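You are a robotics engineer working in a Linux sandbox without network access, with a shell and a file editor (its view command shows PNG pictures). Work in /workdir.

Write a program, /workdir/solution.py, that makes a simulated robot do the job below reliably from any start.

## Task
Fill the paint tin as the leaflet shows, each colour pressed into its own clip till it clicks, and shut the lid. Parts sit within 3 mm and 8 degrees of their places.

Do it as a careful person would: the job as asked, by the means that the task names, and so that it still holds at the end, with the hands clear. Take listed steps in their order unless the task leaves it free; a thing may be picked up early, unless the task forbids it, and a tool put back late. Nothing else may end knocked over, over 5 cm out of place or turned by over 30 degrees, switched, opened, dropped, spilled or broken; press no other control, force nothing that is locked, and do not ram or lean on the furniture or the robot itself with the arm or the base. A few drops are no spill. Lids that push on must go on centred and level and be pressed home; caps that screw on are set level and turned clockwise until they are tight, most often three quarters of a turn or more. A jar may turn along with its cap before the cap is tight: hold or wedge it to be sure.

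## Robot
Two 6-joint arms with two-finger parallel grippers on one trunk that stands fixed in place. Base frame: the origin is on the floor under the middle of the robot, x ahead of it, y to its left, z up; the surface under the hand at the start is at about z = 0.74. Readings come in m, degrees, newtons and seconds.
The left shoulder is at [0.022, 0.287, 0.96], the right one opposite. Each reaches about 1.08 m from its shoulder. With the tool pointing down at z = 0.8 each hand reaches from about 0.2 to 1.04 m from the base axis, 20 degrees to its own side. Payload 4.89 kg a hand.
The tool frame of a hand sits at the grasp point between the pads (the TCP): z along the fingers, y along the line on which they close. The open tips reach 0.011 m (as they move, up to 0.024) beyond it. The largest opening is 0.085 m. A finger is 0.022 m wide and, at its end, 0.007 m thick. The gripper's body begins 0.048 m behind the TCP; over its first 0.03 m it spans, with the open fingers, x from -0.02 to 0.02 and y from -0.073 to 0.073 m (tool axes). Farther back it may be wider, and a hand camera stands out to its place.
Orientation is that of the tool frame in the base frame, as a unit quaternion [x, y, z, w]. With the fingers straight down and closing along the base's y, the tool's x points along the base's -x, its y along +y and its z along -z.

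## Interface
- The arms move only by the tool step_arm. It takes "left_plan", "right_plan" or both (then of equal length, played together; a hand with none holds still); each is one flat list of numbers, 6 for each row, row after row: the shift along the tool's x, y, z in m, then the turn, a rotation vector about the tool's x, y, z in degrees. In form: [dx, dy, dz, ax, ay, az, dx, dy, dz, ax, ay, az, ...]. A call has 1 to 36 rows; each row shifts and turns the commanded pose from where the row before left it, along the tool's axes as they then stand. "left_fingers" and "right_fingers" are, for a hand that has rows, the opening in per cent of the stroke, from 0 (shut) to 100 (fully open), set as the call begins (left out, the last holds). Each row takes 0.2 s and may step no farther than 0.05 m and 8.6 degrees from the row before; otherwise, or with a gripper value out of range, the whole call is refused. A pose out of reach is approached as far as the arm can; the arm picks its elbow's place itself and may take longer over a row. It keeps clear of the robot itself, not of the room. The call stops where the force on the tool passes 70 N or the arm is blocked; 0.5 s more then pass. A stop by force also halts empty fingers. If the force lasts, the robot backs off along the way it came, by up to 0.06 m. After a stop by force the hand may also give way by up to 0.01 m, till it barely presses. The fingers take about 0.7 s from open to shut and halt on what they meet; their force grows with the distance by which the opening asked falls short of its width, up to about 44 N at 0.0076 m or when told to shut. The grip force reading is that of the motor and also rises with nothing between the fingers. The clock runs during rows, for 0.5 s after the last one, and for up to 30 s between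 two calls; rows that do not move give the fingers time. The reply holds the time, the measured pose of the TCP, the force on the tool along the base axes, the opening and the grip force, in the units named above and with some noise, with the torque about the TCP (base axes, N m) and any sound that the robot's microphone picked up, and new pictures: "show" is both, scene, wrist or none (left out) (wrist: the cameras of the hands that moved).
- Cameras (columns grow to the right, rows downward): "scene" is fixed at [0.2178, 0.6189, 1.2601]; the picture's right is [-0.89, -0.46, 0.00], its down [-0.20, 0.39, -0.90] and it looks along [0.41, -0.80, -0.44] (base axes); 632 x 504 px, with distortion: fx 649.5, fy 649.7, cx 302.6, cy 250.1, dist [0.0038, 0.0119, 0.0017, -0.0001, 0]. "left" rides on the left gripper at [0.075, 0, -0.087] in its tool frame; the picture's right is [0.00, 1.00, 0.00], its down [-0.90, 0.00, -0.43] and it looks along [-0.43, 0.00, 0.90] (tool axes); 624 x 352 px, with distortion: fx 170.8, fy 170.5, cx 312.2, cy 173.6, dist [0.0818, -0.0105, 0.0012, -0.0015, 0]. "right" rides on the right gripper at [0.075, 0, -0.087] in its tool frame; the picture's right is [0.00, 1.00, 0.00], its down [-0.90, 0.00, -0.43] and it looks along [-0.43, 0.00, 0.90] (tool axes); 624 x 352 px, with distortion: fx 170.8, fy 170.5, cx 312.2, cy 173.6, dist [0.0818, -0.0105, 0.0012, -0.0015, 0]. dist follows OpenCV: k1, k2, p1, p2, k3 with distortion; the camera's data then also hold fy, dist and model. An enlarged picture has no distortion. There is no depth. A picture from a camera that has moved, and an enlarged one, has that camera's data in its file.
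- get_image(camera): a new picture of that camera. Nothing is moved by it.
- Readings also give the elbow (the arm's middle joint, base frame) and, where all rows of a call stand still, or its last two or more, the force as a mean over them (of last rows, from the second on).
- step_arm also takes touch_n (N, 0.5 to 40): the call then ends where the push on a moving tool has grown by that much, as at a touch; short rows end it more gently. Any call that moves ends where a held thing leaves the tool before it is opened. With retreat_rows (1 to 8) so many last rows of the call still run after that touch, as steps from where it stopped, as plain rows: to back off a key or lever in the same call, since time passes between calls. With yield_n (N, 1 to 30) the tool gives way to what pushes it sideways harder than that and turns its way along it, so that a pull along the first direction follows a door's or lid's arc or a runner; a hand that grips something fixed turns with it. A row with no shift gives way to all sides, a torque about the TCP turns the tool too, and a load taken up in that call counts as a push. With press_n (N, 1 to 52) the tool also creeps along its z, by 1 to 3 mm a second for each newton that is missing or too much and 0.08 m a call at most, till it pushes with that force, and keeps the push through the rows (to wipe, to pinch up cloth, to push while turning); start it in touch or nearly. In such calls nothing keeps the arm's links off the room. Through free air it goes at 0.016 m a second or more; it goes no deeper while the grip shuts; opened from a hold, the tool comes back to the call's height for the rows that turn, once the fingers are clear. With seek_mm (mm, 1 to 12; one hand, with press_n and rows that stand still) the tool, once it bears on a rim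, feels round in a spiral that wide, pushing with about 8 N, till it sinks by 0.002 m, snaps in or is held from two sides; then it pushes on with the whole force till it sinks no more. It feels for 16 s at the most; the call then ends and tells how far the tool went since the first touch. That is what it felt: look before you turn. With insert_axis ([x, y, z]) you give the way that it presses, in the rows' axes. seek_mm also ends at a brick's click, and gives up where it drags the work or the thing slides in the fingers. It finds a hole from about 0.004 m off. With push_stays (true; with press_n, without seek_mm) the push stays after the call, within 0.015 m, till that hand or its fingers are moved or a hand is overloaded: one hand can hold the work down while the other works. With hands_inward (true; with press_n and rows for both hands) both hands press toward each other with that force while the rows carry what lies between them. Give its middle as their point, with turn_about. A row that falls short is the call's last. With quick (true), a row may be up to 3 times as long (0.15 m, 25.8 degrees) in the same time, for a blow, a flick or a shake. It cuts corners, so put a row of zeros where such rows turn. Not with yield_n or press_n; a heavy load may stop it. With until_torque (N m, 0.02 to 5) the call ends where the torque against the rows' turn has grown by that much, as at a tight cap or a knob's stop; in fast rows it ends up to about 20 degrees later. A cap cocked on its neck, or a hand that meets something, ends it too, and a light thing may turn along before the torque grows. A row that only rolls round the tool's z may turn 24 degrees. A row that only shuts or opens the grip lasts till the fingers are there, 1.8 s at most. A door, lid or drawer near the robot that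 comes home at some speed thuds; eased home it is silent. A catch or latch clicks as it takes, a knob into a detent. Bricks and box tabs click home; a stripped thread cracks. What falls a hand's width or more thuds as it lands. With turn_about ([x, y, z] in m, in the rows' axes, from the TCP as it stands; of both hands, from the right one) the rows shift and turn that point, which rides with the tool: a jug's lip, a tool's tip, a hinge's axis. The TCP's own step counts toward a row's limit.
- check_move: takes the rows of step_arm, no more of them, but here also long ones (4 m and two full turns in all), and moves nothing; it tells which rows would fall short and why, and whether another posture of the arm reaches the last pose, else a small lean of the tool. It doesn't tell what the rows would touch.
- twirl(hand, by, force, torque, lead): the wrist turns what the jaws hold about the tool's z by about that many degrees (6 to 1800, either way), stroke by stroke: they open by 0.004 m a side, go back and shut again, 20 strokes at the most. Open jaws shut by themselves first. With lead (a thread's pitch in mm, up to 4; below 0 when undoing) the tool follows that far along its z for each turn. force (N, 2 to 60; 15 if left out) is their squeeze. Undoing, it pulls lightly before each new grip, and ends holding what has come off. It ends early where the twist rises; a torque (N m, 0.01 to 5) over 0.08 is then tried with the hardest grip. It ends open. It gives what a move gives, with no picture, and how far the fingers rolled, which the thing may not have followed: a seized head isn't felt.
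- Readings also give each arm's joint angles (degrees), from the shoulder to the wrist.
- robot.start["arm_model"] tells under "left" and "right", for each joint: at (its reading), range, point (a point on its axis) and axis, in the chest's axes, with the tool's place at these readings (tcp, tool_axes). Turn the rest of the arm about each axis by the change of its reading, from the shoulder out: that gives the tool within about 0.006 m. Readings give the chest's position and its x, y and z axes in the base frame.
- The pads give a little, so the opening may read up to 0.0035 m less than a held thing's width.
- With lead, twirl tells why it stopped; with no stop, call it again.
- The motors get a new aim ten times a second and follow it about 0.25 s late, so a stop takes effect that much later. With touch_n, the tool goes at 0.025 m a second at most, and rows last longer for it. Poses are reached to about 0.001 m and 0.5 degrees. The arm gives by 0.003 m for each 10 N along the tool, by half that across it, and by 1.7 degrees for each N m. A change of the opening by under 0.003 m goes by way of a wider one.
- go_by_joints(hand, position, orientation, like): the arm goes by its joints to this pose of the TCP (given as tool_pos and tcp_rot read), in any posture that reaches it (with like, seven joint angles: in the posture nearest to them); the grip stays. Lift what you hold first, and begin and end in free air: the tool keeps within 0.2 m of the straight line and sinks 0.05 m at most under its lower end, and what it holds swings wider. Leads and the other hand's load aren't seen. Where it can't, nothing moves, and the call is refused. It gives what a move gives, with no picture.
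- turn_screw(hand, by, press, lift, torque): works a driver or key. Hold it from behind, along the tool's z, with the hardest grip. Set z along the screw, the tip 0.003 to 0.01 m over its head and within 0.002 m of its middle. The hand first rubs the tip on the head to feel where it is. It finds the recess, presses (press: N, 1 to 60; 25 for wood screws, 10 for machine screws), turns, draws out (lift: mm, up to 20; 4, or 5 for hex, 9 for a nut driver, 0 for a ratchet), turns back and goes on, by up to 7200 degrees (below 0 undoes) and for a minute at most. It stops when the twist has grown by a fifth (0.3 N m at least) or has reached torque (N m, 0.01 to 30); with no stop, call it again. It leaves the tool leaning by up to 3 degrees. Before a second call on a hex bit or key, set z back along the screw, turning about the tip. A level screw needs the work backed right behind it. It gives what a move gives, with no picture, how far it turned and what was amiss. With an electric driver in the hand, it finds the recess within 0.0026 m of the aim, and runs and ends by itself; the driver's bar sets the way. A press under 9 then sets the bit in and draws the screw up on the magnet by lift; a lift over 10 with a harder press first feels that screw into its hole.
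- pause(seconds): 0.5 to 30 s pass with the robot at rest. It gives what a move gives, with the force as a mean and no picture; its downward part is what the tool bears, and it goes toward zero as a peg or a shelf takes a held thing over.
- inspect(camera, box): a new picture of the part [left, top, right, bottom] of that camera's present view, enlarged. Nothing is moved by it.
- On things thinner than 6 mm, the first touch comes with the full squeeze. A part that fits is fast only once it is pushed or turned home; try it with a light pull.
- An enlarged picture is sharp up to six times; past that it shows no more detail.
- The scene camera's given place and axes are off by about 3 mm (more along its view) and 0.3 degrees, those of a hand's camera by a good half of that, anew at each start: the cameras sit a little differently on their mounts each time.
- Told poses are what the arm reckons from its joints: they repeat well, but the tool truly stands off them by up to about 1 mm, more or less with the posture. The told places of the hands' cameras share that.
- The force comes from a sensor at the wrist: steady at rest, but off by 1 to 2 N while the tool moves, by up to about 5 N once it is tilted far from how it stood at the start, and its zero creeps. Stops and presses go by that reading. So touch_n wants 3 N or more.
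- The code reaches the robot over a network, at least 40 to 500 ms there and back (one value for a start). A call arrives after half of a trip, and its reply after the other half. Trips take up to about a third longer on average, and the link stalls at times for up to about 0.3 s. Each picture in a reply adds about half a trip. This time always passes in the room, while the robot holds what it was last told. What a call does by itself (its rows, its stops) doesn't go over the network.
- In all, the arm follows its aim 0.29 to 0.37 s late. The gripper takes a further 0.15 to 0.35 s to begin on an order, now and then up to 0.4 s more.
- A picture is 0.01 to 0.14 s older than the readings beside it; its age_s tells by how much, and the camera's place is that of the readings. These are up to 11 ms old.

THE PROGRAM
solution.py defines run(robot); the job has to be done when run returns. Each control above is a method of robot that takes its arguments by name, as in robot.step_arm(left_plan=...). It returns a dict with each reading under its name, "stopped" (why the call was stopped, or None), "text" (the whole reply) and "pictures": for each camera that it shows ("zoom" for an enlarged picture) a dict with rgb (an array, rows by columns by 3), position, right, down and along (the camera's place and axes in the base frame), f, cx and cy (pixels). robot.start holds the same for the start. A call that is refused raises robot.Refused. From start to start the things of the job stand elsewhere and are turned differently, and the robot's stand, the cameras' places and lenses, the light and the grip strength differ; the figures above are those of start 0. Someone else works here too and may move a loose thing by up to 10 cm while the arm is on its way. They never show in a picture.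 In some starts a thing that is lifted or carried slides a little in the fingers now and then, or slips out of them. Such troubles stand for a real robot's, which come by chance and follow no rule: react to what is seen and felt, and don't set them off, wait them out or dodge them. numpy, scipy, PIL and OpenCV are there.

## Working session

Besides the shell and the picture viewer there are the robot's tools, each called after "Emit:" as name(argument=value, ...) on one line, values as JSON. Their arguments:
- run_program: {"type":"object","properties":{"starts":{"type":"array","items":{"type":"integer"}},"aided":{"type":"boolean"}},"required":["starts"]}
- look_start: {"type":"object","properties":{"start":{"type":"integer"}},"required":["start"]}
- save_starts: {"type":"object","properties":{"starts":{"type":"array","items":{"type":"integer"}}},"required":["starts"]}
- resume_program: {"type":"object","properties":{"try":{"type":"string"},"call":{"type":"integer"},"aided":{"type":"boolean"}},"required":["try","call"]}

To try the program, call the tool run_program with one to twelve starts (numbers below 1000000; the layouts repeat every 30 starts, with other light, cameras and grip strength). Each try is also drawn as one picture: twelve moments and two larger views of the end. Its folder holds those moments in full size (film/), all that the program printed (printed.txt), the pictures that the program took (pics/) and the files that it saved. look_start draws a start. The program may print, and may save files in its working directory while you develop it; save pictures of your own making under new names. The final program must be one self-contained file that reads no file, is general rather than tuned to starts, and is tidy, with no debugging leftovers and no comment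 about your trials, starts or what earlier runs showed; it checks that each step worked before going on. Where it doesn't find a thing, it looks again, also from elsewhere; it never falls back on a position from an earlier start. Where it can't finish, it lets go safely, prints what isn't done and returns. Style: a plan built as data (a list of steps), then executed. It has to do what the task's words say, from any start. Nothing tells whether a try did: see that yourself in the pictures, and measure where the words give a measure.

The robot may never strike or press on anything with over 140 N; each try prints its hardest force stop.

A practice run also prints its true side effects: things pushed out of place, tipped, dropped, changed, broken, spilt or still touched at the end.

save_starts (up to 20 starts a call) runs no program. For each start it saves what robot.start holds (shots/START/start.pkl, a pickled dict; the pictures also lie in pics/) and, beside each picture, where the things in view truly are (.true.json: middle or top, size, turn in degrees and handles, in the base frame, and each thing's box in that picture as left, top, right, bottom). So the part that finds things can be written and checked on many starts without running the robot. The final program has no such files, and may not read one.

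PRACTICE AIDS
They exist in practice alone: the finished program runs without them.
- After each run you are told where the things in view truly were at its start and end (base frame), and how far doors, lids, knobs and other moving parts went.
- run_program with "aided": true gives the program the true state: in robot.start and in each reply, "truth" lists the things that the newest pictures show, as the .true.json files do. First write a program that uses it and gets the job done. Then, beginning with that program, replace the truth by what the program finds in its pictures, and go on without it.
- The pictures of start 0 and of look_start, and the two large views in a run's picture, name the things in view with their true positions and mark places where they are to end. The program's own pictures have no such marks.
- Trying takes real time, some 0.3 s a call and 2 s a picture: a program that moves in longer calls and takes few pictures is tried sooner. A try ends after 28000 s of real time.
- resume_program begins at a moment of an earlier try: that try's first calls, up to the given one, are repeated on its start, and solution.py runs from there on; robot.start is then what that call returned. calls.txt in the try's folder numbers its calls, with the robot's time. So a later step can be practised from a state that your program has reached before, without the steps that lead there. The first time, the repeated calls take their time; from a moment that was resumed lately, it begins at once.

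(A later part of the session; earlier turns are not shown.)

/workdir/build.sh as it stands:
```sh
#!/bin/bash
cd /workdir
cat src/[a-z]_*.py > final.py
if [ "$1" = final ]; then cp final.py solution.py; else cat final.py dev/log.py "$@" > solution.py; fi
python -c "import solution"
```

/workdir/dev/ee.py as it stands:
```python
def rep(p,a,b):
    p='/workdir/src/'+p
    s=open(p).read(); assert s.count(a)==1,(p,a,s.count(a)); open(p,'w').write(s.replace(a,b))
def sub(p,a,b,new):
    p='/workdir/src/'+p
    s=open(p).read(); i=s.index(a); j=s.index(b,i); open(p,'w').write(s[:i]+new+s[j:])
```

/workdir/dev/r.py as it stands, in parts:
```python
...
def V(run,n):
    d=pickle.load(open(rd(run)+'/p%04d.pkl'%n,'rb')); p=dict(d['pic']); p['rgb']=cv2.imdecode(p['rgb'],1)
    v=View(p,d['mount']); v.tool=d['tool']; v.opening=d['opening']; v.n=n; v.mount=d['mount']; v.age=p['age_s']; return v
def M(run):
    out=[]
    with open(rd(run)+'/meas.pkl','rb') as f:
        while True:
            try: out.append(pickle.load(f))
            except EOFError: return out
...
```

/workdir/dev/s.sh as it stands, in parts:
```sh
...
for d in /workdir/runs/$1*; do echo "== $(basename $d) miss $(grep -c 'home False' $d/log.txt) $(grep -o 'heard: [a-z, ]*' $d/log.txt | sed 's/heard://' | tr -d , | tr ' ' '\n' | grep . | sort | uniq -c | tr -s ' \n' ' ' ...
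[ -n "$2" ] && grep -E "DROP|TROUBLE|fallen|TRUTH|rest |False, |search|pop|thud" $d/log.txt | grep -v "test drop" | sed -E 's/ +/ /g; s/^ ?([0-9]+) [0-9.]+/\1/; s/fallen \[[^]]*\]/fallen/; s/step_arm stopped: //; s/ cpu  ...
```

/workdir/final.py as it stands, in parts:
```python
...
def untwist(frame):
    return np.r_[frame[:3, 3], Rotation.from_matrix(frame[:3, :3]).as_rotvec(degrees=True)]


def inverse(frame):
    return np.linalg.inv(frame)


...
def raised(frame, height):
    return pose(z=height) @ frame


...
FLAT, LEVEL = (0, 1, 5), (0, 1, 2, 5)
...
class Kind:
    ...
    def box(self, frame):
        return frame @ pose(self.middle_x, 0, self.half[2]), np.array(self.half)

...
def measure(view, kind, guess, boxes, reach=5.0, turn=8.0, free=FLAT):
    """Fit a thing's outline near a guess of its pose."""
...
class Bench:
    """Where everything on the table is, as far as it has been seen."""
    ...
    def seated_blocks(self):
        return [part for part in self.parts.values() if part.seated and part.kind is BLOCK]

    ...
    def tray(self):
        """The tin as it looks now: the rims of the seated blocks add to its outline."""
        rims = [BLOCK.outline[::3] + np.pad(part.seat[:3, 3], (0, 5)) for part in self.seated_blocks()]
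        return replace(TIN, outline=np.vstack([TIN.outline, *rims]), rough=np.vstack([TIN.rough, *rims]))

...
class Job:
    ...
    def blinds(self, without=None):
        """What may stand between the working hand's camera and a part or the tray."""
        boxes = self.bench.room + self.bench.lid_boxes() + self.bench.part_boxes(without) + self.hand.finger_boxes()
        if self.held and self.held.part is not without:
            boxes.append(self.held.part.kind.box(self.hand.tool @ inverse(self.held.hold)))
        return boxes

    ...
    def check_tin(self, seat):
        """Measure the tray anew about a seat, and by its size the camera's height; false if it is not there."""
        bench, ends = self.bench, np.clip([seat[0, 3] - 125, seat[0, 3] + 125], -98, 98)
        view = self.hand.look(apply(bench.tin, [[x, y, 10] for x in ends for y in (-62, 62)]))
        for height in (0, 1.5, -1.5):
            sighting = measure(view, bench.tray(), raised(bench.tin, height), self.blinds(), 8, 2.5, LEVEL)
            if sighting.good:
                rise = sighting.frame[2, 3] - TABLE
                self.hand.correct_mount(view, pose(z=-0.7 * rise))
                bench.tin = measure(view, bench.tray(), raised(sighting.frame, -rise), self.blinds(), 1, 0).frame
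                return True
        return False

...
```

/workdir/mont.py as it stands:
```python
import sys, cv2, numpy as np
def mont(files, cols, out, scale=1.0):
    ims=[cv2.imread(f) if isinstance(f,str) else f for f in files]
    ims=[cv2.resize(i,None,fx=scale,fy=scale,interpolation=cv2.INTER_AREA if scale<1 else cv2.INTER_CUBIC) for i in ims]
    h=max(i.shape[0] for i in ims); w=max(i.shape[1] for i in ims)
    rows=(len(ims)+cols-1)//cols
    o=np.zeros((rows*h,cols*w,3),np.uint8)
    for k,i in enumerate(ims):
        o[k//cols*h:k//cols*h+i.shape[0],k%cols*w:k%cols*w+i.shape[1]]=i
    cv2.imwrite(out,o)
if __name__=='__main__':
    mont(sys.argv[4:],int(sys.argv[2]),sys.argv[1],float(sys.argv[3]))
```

Emit:
run_program(starts=[208,181,198,199,200,205], aided=true)

```text
start 208: the program ran to its end; ended at 139 s after 63 calls; force stops 0; side effects: none; picture: runs/035_start208/film.png
truly, at the start (base frame, m): paint tin middle [0.651, -0.077, 0.747], turned 5.0 degrees; travel brush middle [0.51, -0.154, 0.754], turned -91.0 degrees; dabbing pad middle [0.485, 0.118, 0.747], turned 29.0 degrees; water dipper middle [0.388, -0.137, 0.747], turned 65.0 degrees; watercolour block middle [0.448, -0.131, 0.746], turned 55.0 degrees; watercolour block middle [0.614, 0.047, 0.746], turned 95.0 degrees; watercolour block middle [0.517, -0.29, 0.746], turned -78.0 degrees; watercolour block middle [0.494, -0.043, 0.746], turned -37.0 degrees; watercolour block middle [0.694, 0.088, 0.746], turned 161.0 degrees; watercolour block middle [0.638, -0.414, 0.746], turned 89.0 degrees; watercolour block middle [0.392, -0.014, 0.746], turned -130.0 degrees; watercolour block middle [0.601, -0.345, 0.746], turned 34.0 degrees; watercolour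 block middle [0.572, -0.178, 0.746], turned 19.0 degrees; watercolour block middle [0.735, -0.372, 0.746], turned 168.0 degrees; watercolour block middle [0.707, 0.041, 0.746], turned 93.0 degrees; watercolour block middle [0.462, -0.239, 0.746], turned 135.0 degrees
truly, at the end (base frame, m): paint tin middle [0.651, -0.077, 0.747], turned 5.0 degrees; travel brush middle [0.637, -0.078, 0.752], turned 5.0 degrees; dabbing pad middle [0.485, 0.118, 0.747], turned 29.0 degrees; water dipper middle [0.388, -0.137, 0.747], turned 65.0 degrees; watercolour block middle [0.448, -0.131, 0.746], turned 55.0 degrees; watercolour block middle [0.614, 0.047, 0.746], turned 95.0 degrees; watercolour block middle [0.517, -0.29, 0.746], turned -78.0 degrees; watercolour block middle [0.494, -0.043, 0.746], turned -37.0 degrees; watercolour block middle [0.694, 0.088, 0.746], turned 161.0 degrees; watercolour block middle [0.638, -0.414, 0.746], turned 89.0 degrees; watercolour block middle [0.392, -0.014, 0.746], turned -130.0 degrees; watercolour block middle [0.601, -0.345, 0.746], turned 34.0 degrees; watercolour block middle [0.572, -0.178, 0.746], turned 19.0 degrees; watercolour block middle [0.735, -0.372, 0.746], turned 168.0 degrees; watercolour block middle [0.707, 0.041, 0.746], turned 93.0 degrees; watercolour block middle [0.462, -0.239, 0.746], turned 135.0 degrees
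The tin is filled and shut.
[([0.637, -0.078, 0.752], 5.0, 11, [0.747, 0.758])]

start 181: the program ran to its end; ended at 119 s after 64 calls; force stops 0; side effects: none; picture: runs/035_start181/film.png
truly, at the start (base frame, m): paint tin middle [0.654, -0.13, 0.747], turned -89.0 degrees; travel brush middle [0.507, -0.115, 0.754], turned -90.0 degrees; dabbing pad middle [0.424, -0.176, 0.747], turned 101.0 degrees; water dipper middle [0.485, 0.0, 0.747], turned 139.0 degrees; watercolour block middle [0.553, -0.021, 0.746], turned 0.0 degrees; watercolour block middle [0.549, 0.092, 0.746], turned 76.0 degrees; watercolour block middle [0.701, -0.375, 0.746], turned -3.0 degrees; watercolour block middle [0.562, -0.212, 0.746], turned 16.0 degrees; watercolour block middle [0.362, -0.026, 0.746], turned -86.0 degrees; watercolour block middle [0.683, -0.295, 0.746], turned -78.0 degrees; watercolour block middle [0.678, 0.072, 0.746], turned -90.0 degrees; watercolour block middle [0.572, -0.282, 0.746], turned -113.0 degrees; watercolour block middle [0.696, 0.001, 0.746], turned -83.0 degrees; watercolour block middle [0.496, -0.221, 0.746], turned 14.0 degrees; watercolour block middle [0.412, -0.114, 0.746], turned -78.0 degrees; watercolour block middle [0.448, -0.292, 0.746], turned 136.0 degrees
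truly, at the end (base frame, m): paint tin middle [0.654, -0.13, 0.747], turned -89.0 degrees; travel brush middle [0.655, -0.116, 0.752], turned -89.0 degrees; dabbing pad middle [0.424, -0.176, 0.747], turned 101.0 degrees; water dipper middle [0.485, 0.0, 0.747], turned 139.0 degrees; watercolour block middle [0.553, -0.021, 0.746], turned 0.0 degrees; watercolour block middle [0.549, 0.092, 0.746], turned 76.0 degrees; watercolour block middle [0.701, -0.375, 0.746], turned -3.0 degrees; watercolour block middle [0.562, -0.212, 0.746], turned 16.0 degrees; watercolour block middle [0.362, -0.026, 0.746], turned -86.0 degrees; watercolour block middle [0.683, -0.295, 0.746], turned -78.0 degrees; watercolour block middle [0.678, 0.072, 0.746], turned -90.0 degrees; watercolour block middle [0.572, -0.282, 0.746], turned -113.0 degrees; watercolour block middle [0.696, 0.001, 0.746], turned -83.0 degrees; watercolour block middle [0.496, -0.221, 0.746], turned 14.0 degrees; watercolour block middle [0.412, -0.114, 0.746], turned -78.0 degrees; watercolour block middle [0.448, -0.292, 0.746], turned 136.0 degrees
The tin is filled and shut.
[([0.655, -0.116, 0.752], -89.0, 11, [0.747, 0.758])]

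start 198: the program ran to its end; ended at 119 s after 63 calls; force stops 0; side effects: none; picture: runs/035_start198/film.png
truly, at the start (base frame, m): paint tin middle [0.746, -0.056, 0.747], turned -15.0 degrees; travel brush middle [0.603, -0.129, 0.754], turned -98.0 degrees; dabbing pad middle [0.623, 0.121, 0.747], turned 152.0 degrees; water dipper middle [0.443, -0.149, 0.747], turned -166.0 degrees; watercolour block middle [0.629, -0.367, 0.746], turned -7.0 degrees; watercolour block middle [0.772, 0.057, 0.746], turned -7.0 degrees; watercolour block middle [0.535, -0.311, 0.746], turned -103.0 degrees; watercolour block middle [0.817, 0.12, 0.746], turned 91.0 degrees; watercolour block middle [0.606, -0.027, 0.746], turned -82.0 degrees; watercolour block middle [0.67, -0.17, 0.746], turned 19.0 degrees; watercolour block middle [0.725, 0.195, 0.746], turned -98.0 degrees; watercolour block middle [0.825, -0.288, 0.746], turned -93.0 degrees; watercolour block middle [0.632, -0.251, 0.746], turned -130.0 degrees; watercolour block middle [0.744, -0.422, 0.746], turned -114.0 degrees; watercolour block middle [0.51, 0.023, 0.746], turned 178.0 degrees; watercolour block middle [0.486, -0.051, 0.746], turned -25.0 degrees
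truly, at the end (base frame, m): paint tin middle [0.746, -0.056, 0.747], turned -15.0 degrees; travel brush middle [0.732, -0.052, 0.752], turned -15.0 degrees; dabbing pad middle [0.623, 0.121, 0.747], turned 152.0 degrees; water dipper middle [0.443, -0.149, 0.747], turned -166.0 degrees; watercolour block middle [0.629, -0.367, 0.746], turned -7.0 degrees; watercolour block middle [0.772, 0.057, 0.746], turned -7.0 degrees; watercolour block middle [0.535, -0.311, 0.746], turned -103.0 degrees; watercolour block middle [0.817, 0.12, 0.746], turned 91.0 degrees; watercolour block middle [0.606, -0.027, 0.746], turned -82.0 degrees; watercolour block middle [0.67, -0.17, 0.746], turned 19.0 degrees; watercolour block middle [0.725, 0.195, 0.746], turned -98.0 degrees; watercolour block middle [0.825, -0.288, 0.746], turned -93.0 degrees; watercolour block middle [0.632, -0.251, 0.746], turned -130.0 degrees; watercolour block middle [0.744, -0.422, 0.746], turned -114.0 degrees; watercolour block middle [0.51, 0.023, 0.746], turned 178.0 degrees; watercolour block middle [0.486, -0.051, 0.746], turned -25.0 degrees
The tin is filled and shut.
[([0.732, -0.052, 0.752], -15.0, 11, [0.747, 0.758])]

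start 199: the program ran to its end; ended at 160 s after 72 calls; force stops 0; side effects: none; picture: runs/035_start199/film.png
truly, at the start (base frame, m): paint tin middle [0.654, -0.307, 0.747], turned -93.0 degrees; travel brush middle [0.56, -0.139, 0.754], turned -91.0 degrees; dabbing pad middle [0.514, -0.386, 0.747], turned -26.0 degrees; water dipper middle [0.329, -0.273, 0.747], turned 27.0 degrees; watercolour block middle [0.484, -0.149, 0.746], turned -166.0 degrees; watercolour block middle [0.496, -0.076, 0.746], turned -12.0 degrees; watercolour block middle [0.672, -0.159, 0.746], turned -145.0 degrees; watercolour block middle [0.707, -0.042, 0.746], turned 126.0 degrees; watercolour block middle [0.566, -0.041, 0.746], turned -167.0 degrees; watercolour block middle [0.761, -0.508, 0.746], turned -90.0 degrees; watercolour block middle [0.684, 0.045, 0.746], turned -55.0 degrees; watercolour block middle [0.404, -0.439, 0.746], turned -118.0 degrees; watercolour block middle [0.681, 0.1, 0.746], turned 72.0 degrees; watercolour block middle [0.383, -0.195, 0.746], turned -170.0 degrees; watercolour block middle [0.657, -0.085, 0.746], turned -73.0 degrees; watercolour block middle [0.745, -0.445, 0.746], turned 39.0 degrees
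truly, at the end (base frame, m): paint tin middle [0.654, -0.307, 0.747], turned -93.0 degrees; travel brush middle [0.656, -0.293, 0.752], turned -93.0 degrees; dabbing pad middle [0.514, -0.386, 0.747], turned -26.0 degrees; water dipper middle [0.329, -0.273, 0.747], turned 27.0 degrees; watercolour block middle [0.484, -0.149, 0.746], turned -166.0 degrees; watercolour block middle [0.496, -0.076, 0.746], turned -12.0 degrees; watercolour block middle [0.672, -0.159, 0.746], turned -145.0 degrees; watercolour block middle [0.707, -0.042, 0.746], turned 126.0 degrees; watercolour block middle [0.566, -0.041, 0.746], turned -167.0 degrees; watercolour block middle [0.761, -0.508, 0.746], turned -90.0 degrees; watercolour block middle [0.684, 0.045, 0.746], turned -55.0 degrees; watercolour block middle [0.404, -0.439, 0.746], turned -118.0 degrees; watercolour block middle [0.681, 0.1, 0.746], turned 72.0 degrees; watercolour block middle [0.383, -0.195, 0.746], turned -170.0 degrees; watercolour block middle [0.657, -0.085, 0.746], turned -73.0 degrees; watercolour block middle [0.745, -0.445, 0.746], turned 39.0 degrees
The tin is filled and shut.
[([0.656, -0.293, 0.752], -93.0, 4, [0.747, 0.757])]

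start 200: the program ran to its end; ended at 134 s after 65 calls; force stops 0; side effects: none; picture: runs/035_start200/film.png
truly, at the start (base frame, m): paint tin middle [0.624, -0.118, 0.747], turned -94.0 degrees; travel brush middle [0.51, -0.18, 0.754], turned -103.0 degrees; dabbing pad middle [0.521, -0.007, 0.747], turned -95.0 degrees; water dipper middle [0.674, -0.363, 0.747], turned -15.0 degrees; watercolour block middle [0.725, -0.32, 0.746], turned 7.0 degrees; watercolour block middle [0.426, -0.16, 0.746], turned 121.0 degrees; watercolour block middle [0.628, -0.313, 0.746], turned 129.0 degrees; watercolour block middle [0.734, 0.021, 0.746], turned -17.0 degrees; watercolour block middle [0.645, 0.035, 0.746], turned 11.0 degrees; watercolour block middle [0.413, -0.209, 0.746], turned -165.0 degrees; watercolour block middle [0.448, 0.152, 0.746], turned 11.0 degrees; watercolour block middle [0.566, -0.264, 0.746], turned 138.0 degrees; watercolour block middle [0.755, 0.165, 0.746], turned -170.0 degrees; watercolour block middle [0.464, -0.286, 0.746], turned -52.0 degrees; watercolour block middle [0.562, 0.19, 0.746], turned -112.0 degrees; watercolour block middle [0.74, -0.389, 0.746], turned -153.0 degrees
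truly, at the end (base frame, m): paint tin middle [0.624, -0.118, 0.747], turned -94.0 degrees; travel brush middle [0.624, -0.103, 0.752], turned -94.0 degrees; dabbing pad middle [0.521, -0.007, 0.747], turned -95.0 degrees; water dipper middle [0.674, -0.363, 0.747], turned -15.0 degrees; watercolour block middle [0.725, -0.32, 0.746], turned 7.0 degrees; watercolour block middle [0.426, -0.16, 0.746], turned 121.0 degrees; watercolour block middle [0.628, -0.313, 0.746], turned 129.0 degrees; watercolour block middle [0.734, 0.021, 0.746], turned -17.0 degrees; watercolour block middle [0.645, 0.035, 0.746], turned 11.0 degrees; watercolour block middle [0.413, -0.209, 0.746], turned -165.0 degrees; watercolour block middle [0.448, 0.152, 0.746], turned 11.0 degrees; watercolour block middle [0.566, -0.264, 0.746], turned 138.0 degrees; watercolour block middle [0.755, 0.165, 0.746], turned -170.0 degrees; watercolour block middle [0.464, -0.286, 0.746], turned -52.0 degrees; watercolour block middle [0.562, 0.19, 0.746], turned -112.0 degrees; watercolour block middle [0.74, -0.389, 0.746], turned -153.0 degrees
The tin is filled and shut.
[([0.624, -0.103, 0.752], -94.0, 11, [0.747, 0.758])]

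start 205: the program ran to its end; ended at 148 s after 64 calls; force stops 0; side effects: none; picture: runs/035_start205/film.png
truly, at the start (base frame, m): paint tin middle [0.618, -0.211, 0.747], turned -83.0 degrees; travel brush middle [0.473, -0.183, 0.754], turned -117.0 degrees; dabbing pad middle [0.738, -0.041, 0.747], turned -86.0 degrees; water dipper middle [0.389, -0.277, 0.747], turned 63.0 degrees; watercolour block middle [0.542, -0.472, 0.746], turned 128.0 degrees; watercolour block middle [0.518, 0.016, 0.746], turned -160.0 degrees; watercolour block middle [0.44, -0.275, 0.746], turned -171.0 degrees; watercolour block middle [0.45, -0.02, 0.746], turned -14.0 degrees; watercolour block middle [0.655, 0.003, 0.746], turned 0.0 degrees; watercolour block middle [0.631, -0.461, 0.746], turned 128.0 degrees; watercolour block middle [0.604, 0.016, 0.746], turned -53.0 degrees; watercolour block middle [0.739, -0.472, 0.746], turned 117.0 degrees; watercolour block middle [0.64, 0.101, 0.746], turned 88.0 degrees; watercolour block middle [0.688, -0.35, 0.746], turned -29.0 degrees; watercolour block middle [0.502, -0.078, 0.746], turned -49.0 degrees; watercolour block middle [0.5, -0.326, 0.746], turned 165.0 degrees
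truly, at the end (base frame, m): paint tin middle [0.618, -0.211, 0.747], turned -83.0 degrees; travel brush middle [0.617, -0.197, 0.752], turned -83.0 degrees; dabbing pad middle [0.738, -0.041, 0.747], turned -86.0 degrees; water dipper middle [0.389, -0.277, 0.747], turned 63.0 degrees; watercolour block middle [0.542, -0.472, 0.746], turned 128.0 degrees; watercolour block middle [0.518, 0.016, 0.746], turned -160.0 degrees; watercolour block middle [0.44, -0.275, 0.746], turned -171.0 degrees; watercolour block middle [0.45, -0.02, 0.746], turned -14.0 degrees; watercolour block middle [0.655, 0.003, 0.746], turned 0.0 degrees; watercolour block middle [0.631, -0.461, 0.746], turned 128.0 degrees; watercolour block middle [0.604, 0.016, 0.746], turned -53.0 degrees; watercolour block middle [0.739, -0.472, 0.746], turned 117.0 degrees; watercolour block middle [0.64, 0.101, 0.746], turned 88.0 degrees; watercolour block middle [0.688, -0.35, 0.746], turned -29.0 degrees; watercolour block middle [0.502, -0.078, 0.746], turned -49.0 degrees; watercolour block middle [0.5, -0.326, 0.746], turned 165.0 degrees
The tin is filled and shut.
[([0.617, -0.197, 0.752], -83.0, 11, [0.747, 0.758])]
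```

```bash
cd /workdir; ./build.sh final; for d in runs/035_*; do echo $d $(grep -E "BRUSH|pick|  home|set_down|swing|insert" $d/log.txt | sed -E 's/.*BRUSH.*\], [-0-9.]+, ([0-9]+), \[.*/\1/; s/^ *[0-9]+ +[0-9.]+ +//; s/cpu [0-9]+//' | uniq | tr '\n' ' '); done
```

```text
runs/035_start181 7 pick ('brush', 'right', 9.0, 'lean 0', True, 2, None) 9 insert 4 home True [ 0.22 -0.34 2.51 -0.1 -0. 0.05] 11 swing_lid 0
runs/035_start198 7 pick ('brush', 'right', 9.0, 'lean 0', True, 1, None) 9 5 insert 1 0 home True [ 0.59 -0.18 2.88 -0.23 -0.02 -0.36] 11 swing_lid 0
runs/035_start199 7 pick ('brush', 'right', 9.0, 'lean 0', True, 3, None) 6 insert 1 home True [ 0.2 -0.43 2.38 -0.08 0.15 0.15] 0 swing_lid 0 4
runs/035_start200 7 pick ('brush', 'right', 9.0, 'lean 0', True, 2, None) 6 insert 1 0 home True [-0.04 -0.37 3.25 0.19 -0.25 -0.24] 11 swing_lid 0
runs/035_start205 7 pick ('brush', 'right', 9.0, 'lean 0', True, 3, None) 3 insert 0 1 0 home True [ 0.13 -0.33 3.36 0.17 0.01 -0. ] 11 swing_lid 0
runs/035_start208 7 pick ('brush', 'right', 9.0, 'lean 0', True, 0, None) 4 insert 1 0 1 0 home True [ 0.29 -0.09 3.14 -0.12 -0.11 0.09] 11 swing_lid 0
```

```bash
cd /workdir/dev; cat > t34.py <<'E'
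from r import *
import os
from multiprocessing import Pool
def one(run):
    out=[]; seen=set()
    for m in M(run):
        if m['who']!='check_tin' or m['n'] in seen: continue
        seen.add(m['n']); v=V(run,m['n'])
        b=Bench([]); b.tin=m['guess']
        for p in b.parts.values():
            c=p.kind.box(b.tin@p.seat)[0][:3,3]
            p.seated=any(np.linalg.norm(f[:3,3]-c)<0.01 for f,h in m['boxes'])
        if len(b.seated_blocks())<5: continue
        res=[]
        for low in (0,1):
            for k,height in enumerate((0,1.5,-1.5)):
                boxes=[(raised(f,(height-1)*low),h) for f,h in m['boxes']]
                s=measure(v,b.tray(),raised(b.tin,height),boxes,8,2.5,LEVEL)
                if s.good: break
            res.append((k if s.good else 3,min(s.shares),s.frame))
        out.append((run,m['n'],len(b.seated_blocks()),res[0][0],res[1][0],res[0][1],res[1][1],untwist(inverse(res[0][2])@res[1][2])))
    return out
runs=sorted(os.path.basename(d) for d in glob.glob('/workdir/runs/03[12]_*'))
R=sum(Pool(2).map(one,runs),[])
print(len(R),Counter(r[3] for r in R),Counter(r[4] for r in R))
print(np.percentile([r[5] for r in R],[1,5,25,50]),np.percentile([r[6] for r in R],[1,5,25,50]))
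print(np.percentile(abs(np.array([r[7] for r in R])),[50,90,99],axis=0))
for r in R:
    if r[3] or r[4] or abs(r[7]).max()>0.4: print(r[0],*r[1:5],'%.2f %.2f'%r[5:7],r[7])
E
time OMP_NUM_THREADS=1 python t34.py
```

```text
223 Counter({0: 221, 3: 1, 1: 1}) Counter({0: 222, 1: 1})
[0.6  0.64 0.78 0.87] [0.65 0.77 0.85 0.89]
[[0.   0.   0.01 0.   0.   0.  ]
 [0.07 0.04 0.26 0.   0.   0.04]
 [0.35 0.26 0.66 0.   0.   0.11]]
031_start162 420 12 0 0 0.76 0.77 [-0.05 -0.27 -0.55  0.    0.    0.05]
031_start177 472 12 0 0 0.87 0.86 [-0.11 -0.15 -0.55  0.    0.    0.08]
032_start180 302 11 0 0 0.75 0.86 [ 0.08 -0.01 -0.44  0.    0.   -0.04]
032_start180 340 12 0 0 0.76 0.85 [-0.42  0.28  0.38  0.    0.   -0.19]
032_start184 232 8 0 0 0.63 0.77 [-0.07  0.12 -0.61  0.    0.    0.02]
032_start184 348 12 3 0 0.00 0.94 [-5.19 -0.04  0.34  0.    0.    0.08]
032_start184 367 12 0 0 0.97 0.95 [ 0.22  0.07 -0.43  0.    0.    0.06]
032_start184 387 12 0 1 0.64 0.82 [ 0. -0.  0.  0.  0.  0.]
032_start184 404 12 0 0 0.73 0.63 [ 0.04 -0.48 -0.67  0.    0.    0.13]
032_start198 403 12 0 0 0.81 0.84 [ 0.29 -0.15  1.08  0.    0.    0.04]
032_start199 185 7 0 0 0.66 0.81 [ 0.05  0.07 -0.5   0.    0.    0.01]
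032_start199 243 10 0 0 0.62 0.80 [ 0.27  0.02 -0.42  0.    0.    0.01]
032_start199 275 11 1 0 0.64 0.80 [ 0.12  0.02 -0.37  0.    0.    0.  ]
032_start199 313 12 0 0 0.67 0.80 [-0.17  0.18  0.74  0.    0.   -0.07]
032_start201 434 12 0 0 0.89 0.82 [ 0.05  0.2  -0.43  0.    0.   -0.03]
032_start208 399 12 0 0 0.74 0.87 [-0.14 -0.1  -0.48  0.    0.    0.04]
032_start208 419 12 0 0 0.65 0.90 [-0.07  0.   -0.45  0.    0.   -0.01]
real	0m54.024s
user	1m36.115s
sys	0m7.989s
```

```bash
cd /workdir/dev; python - <<'E'
from ee import *
rep('f_job.py',"""            sighting = measure(view, bench.tray(), raised(bench.tin, height), self.blinds(), 8, 2.5, LEVEL)
""","""            blinds = [(raised(frame, height - 1), half) for frame, half in self.blinds()]  # under the blocks' rims
            sighting = measure(view, bench.tray(), raised(bench.tin, height), blinds, 8, 2.5, LEVEL)
""")
E
cd ..; ./build.sh final; cmp final.py solution.py && echo clean; awk 'length>120' solution.py; grep -n -i -E "open\(|pickle|truth|debug|trial|start [0-9]" solution.py; grep -n "print(" solution.py; wc -l solution.py; md5sum solution.py
```

```text
clean
1059:    def open(self):
156:    def footprint(self, z):
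341:    corners = view.footprint(level + pattern.height)
365:    corners = view.footprint(level)
1740:            print('Every block has been pressed and lies flush, but not every clip was heard to click.')
1757:                print(f'{name}: {trouble}; trying again')
1870:            print(f'Stopped: {trouble}. Not done: ' + '; '.join(step[0] for step in PLAN[index:]) + '.')
1873:        print('The tin is filled and shut.')
1874 solution.py
193fc162978093a0928ebfe2046ff370  solution.py
```

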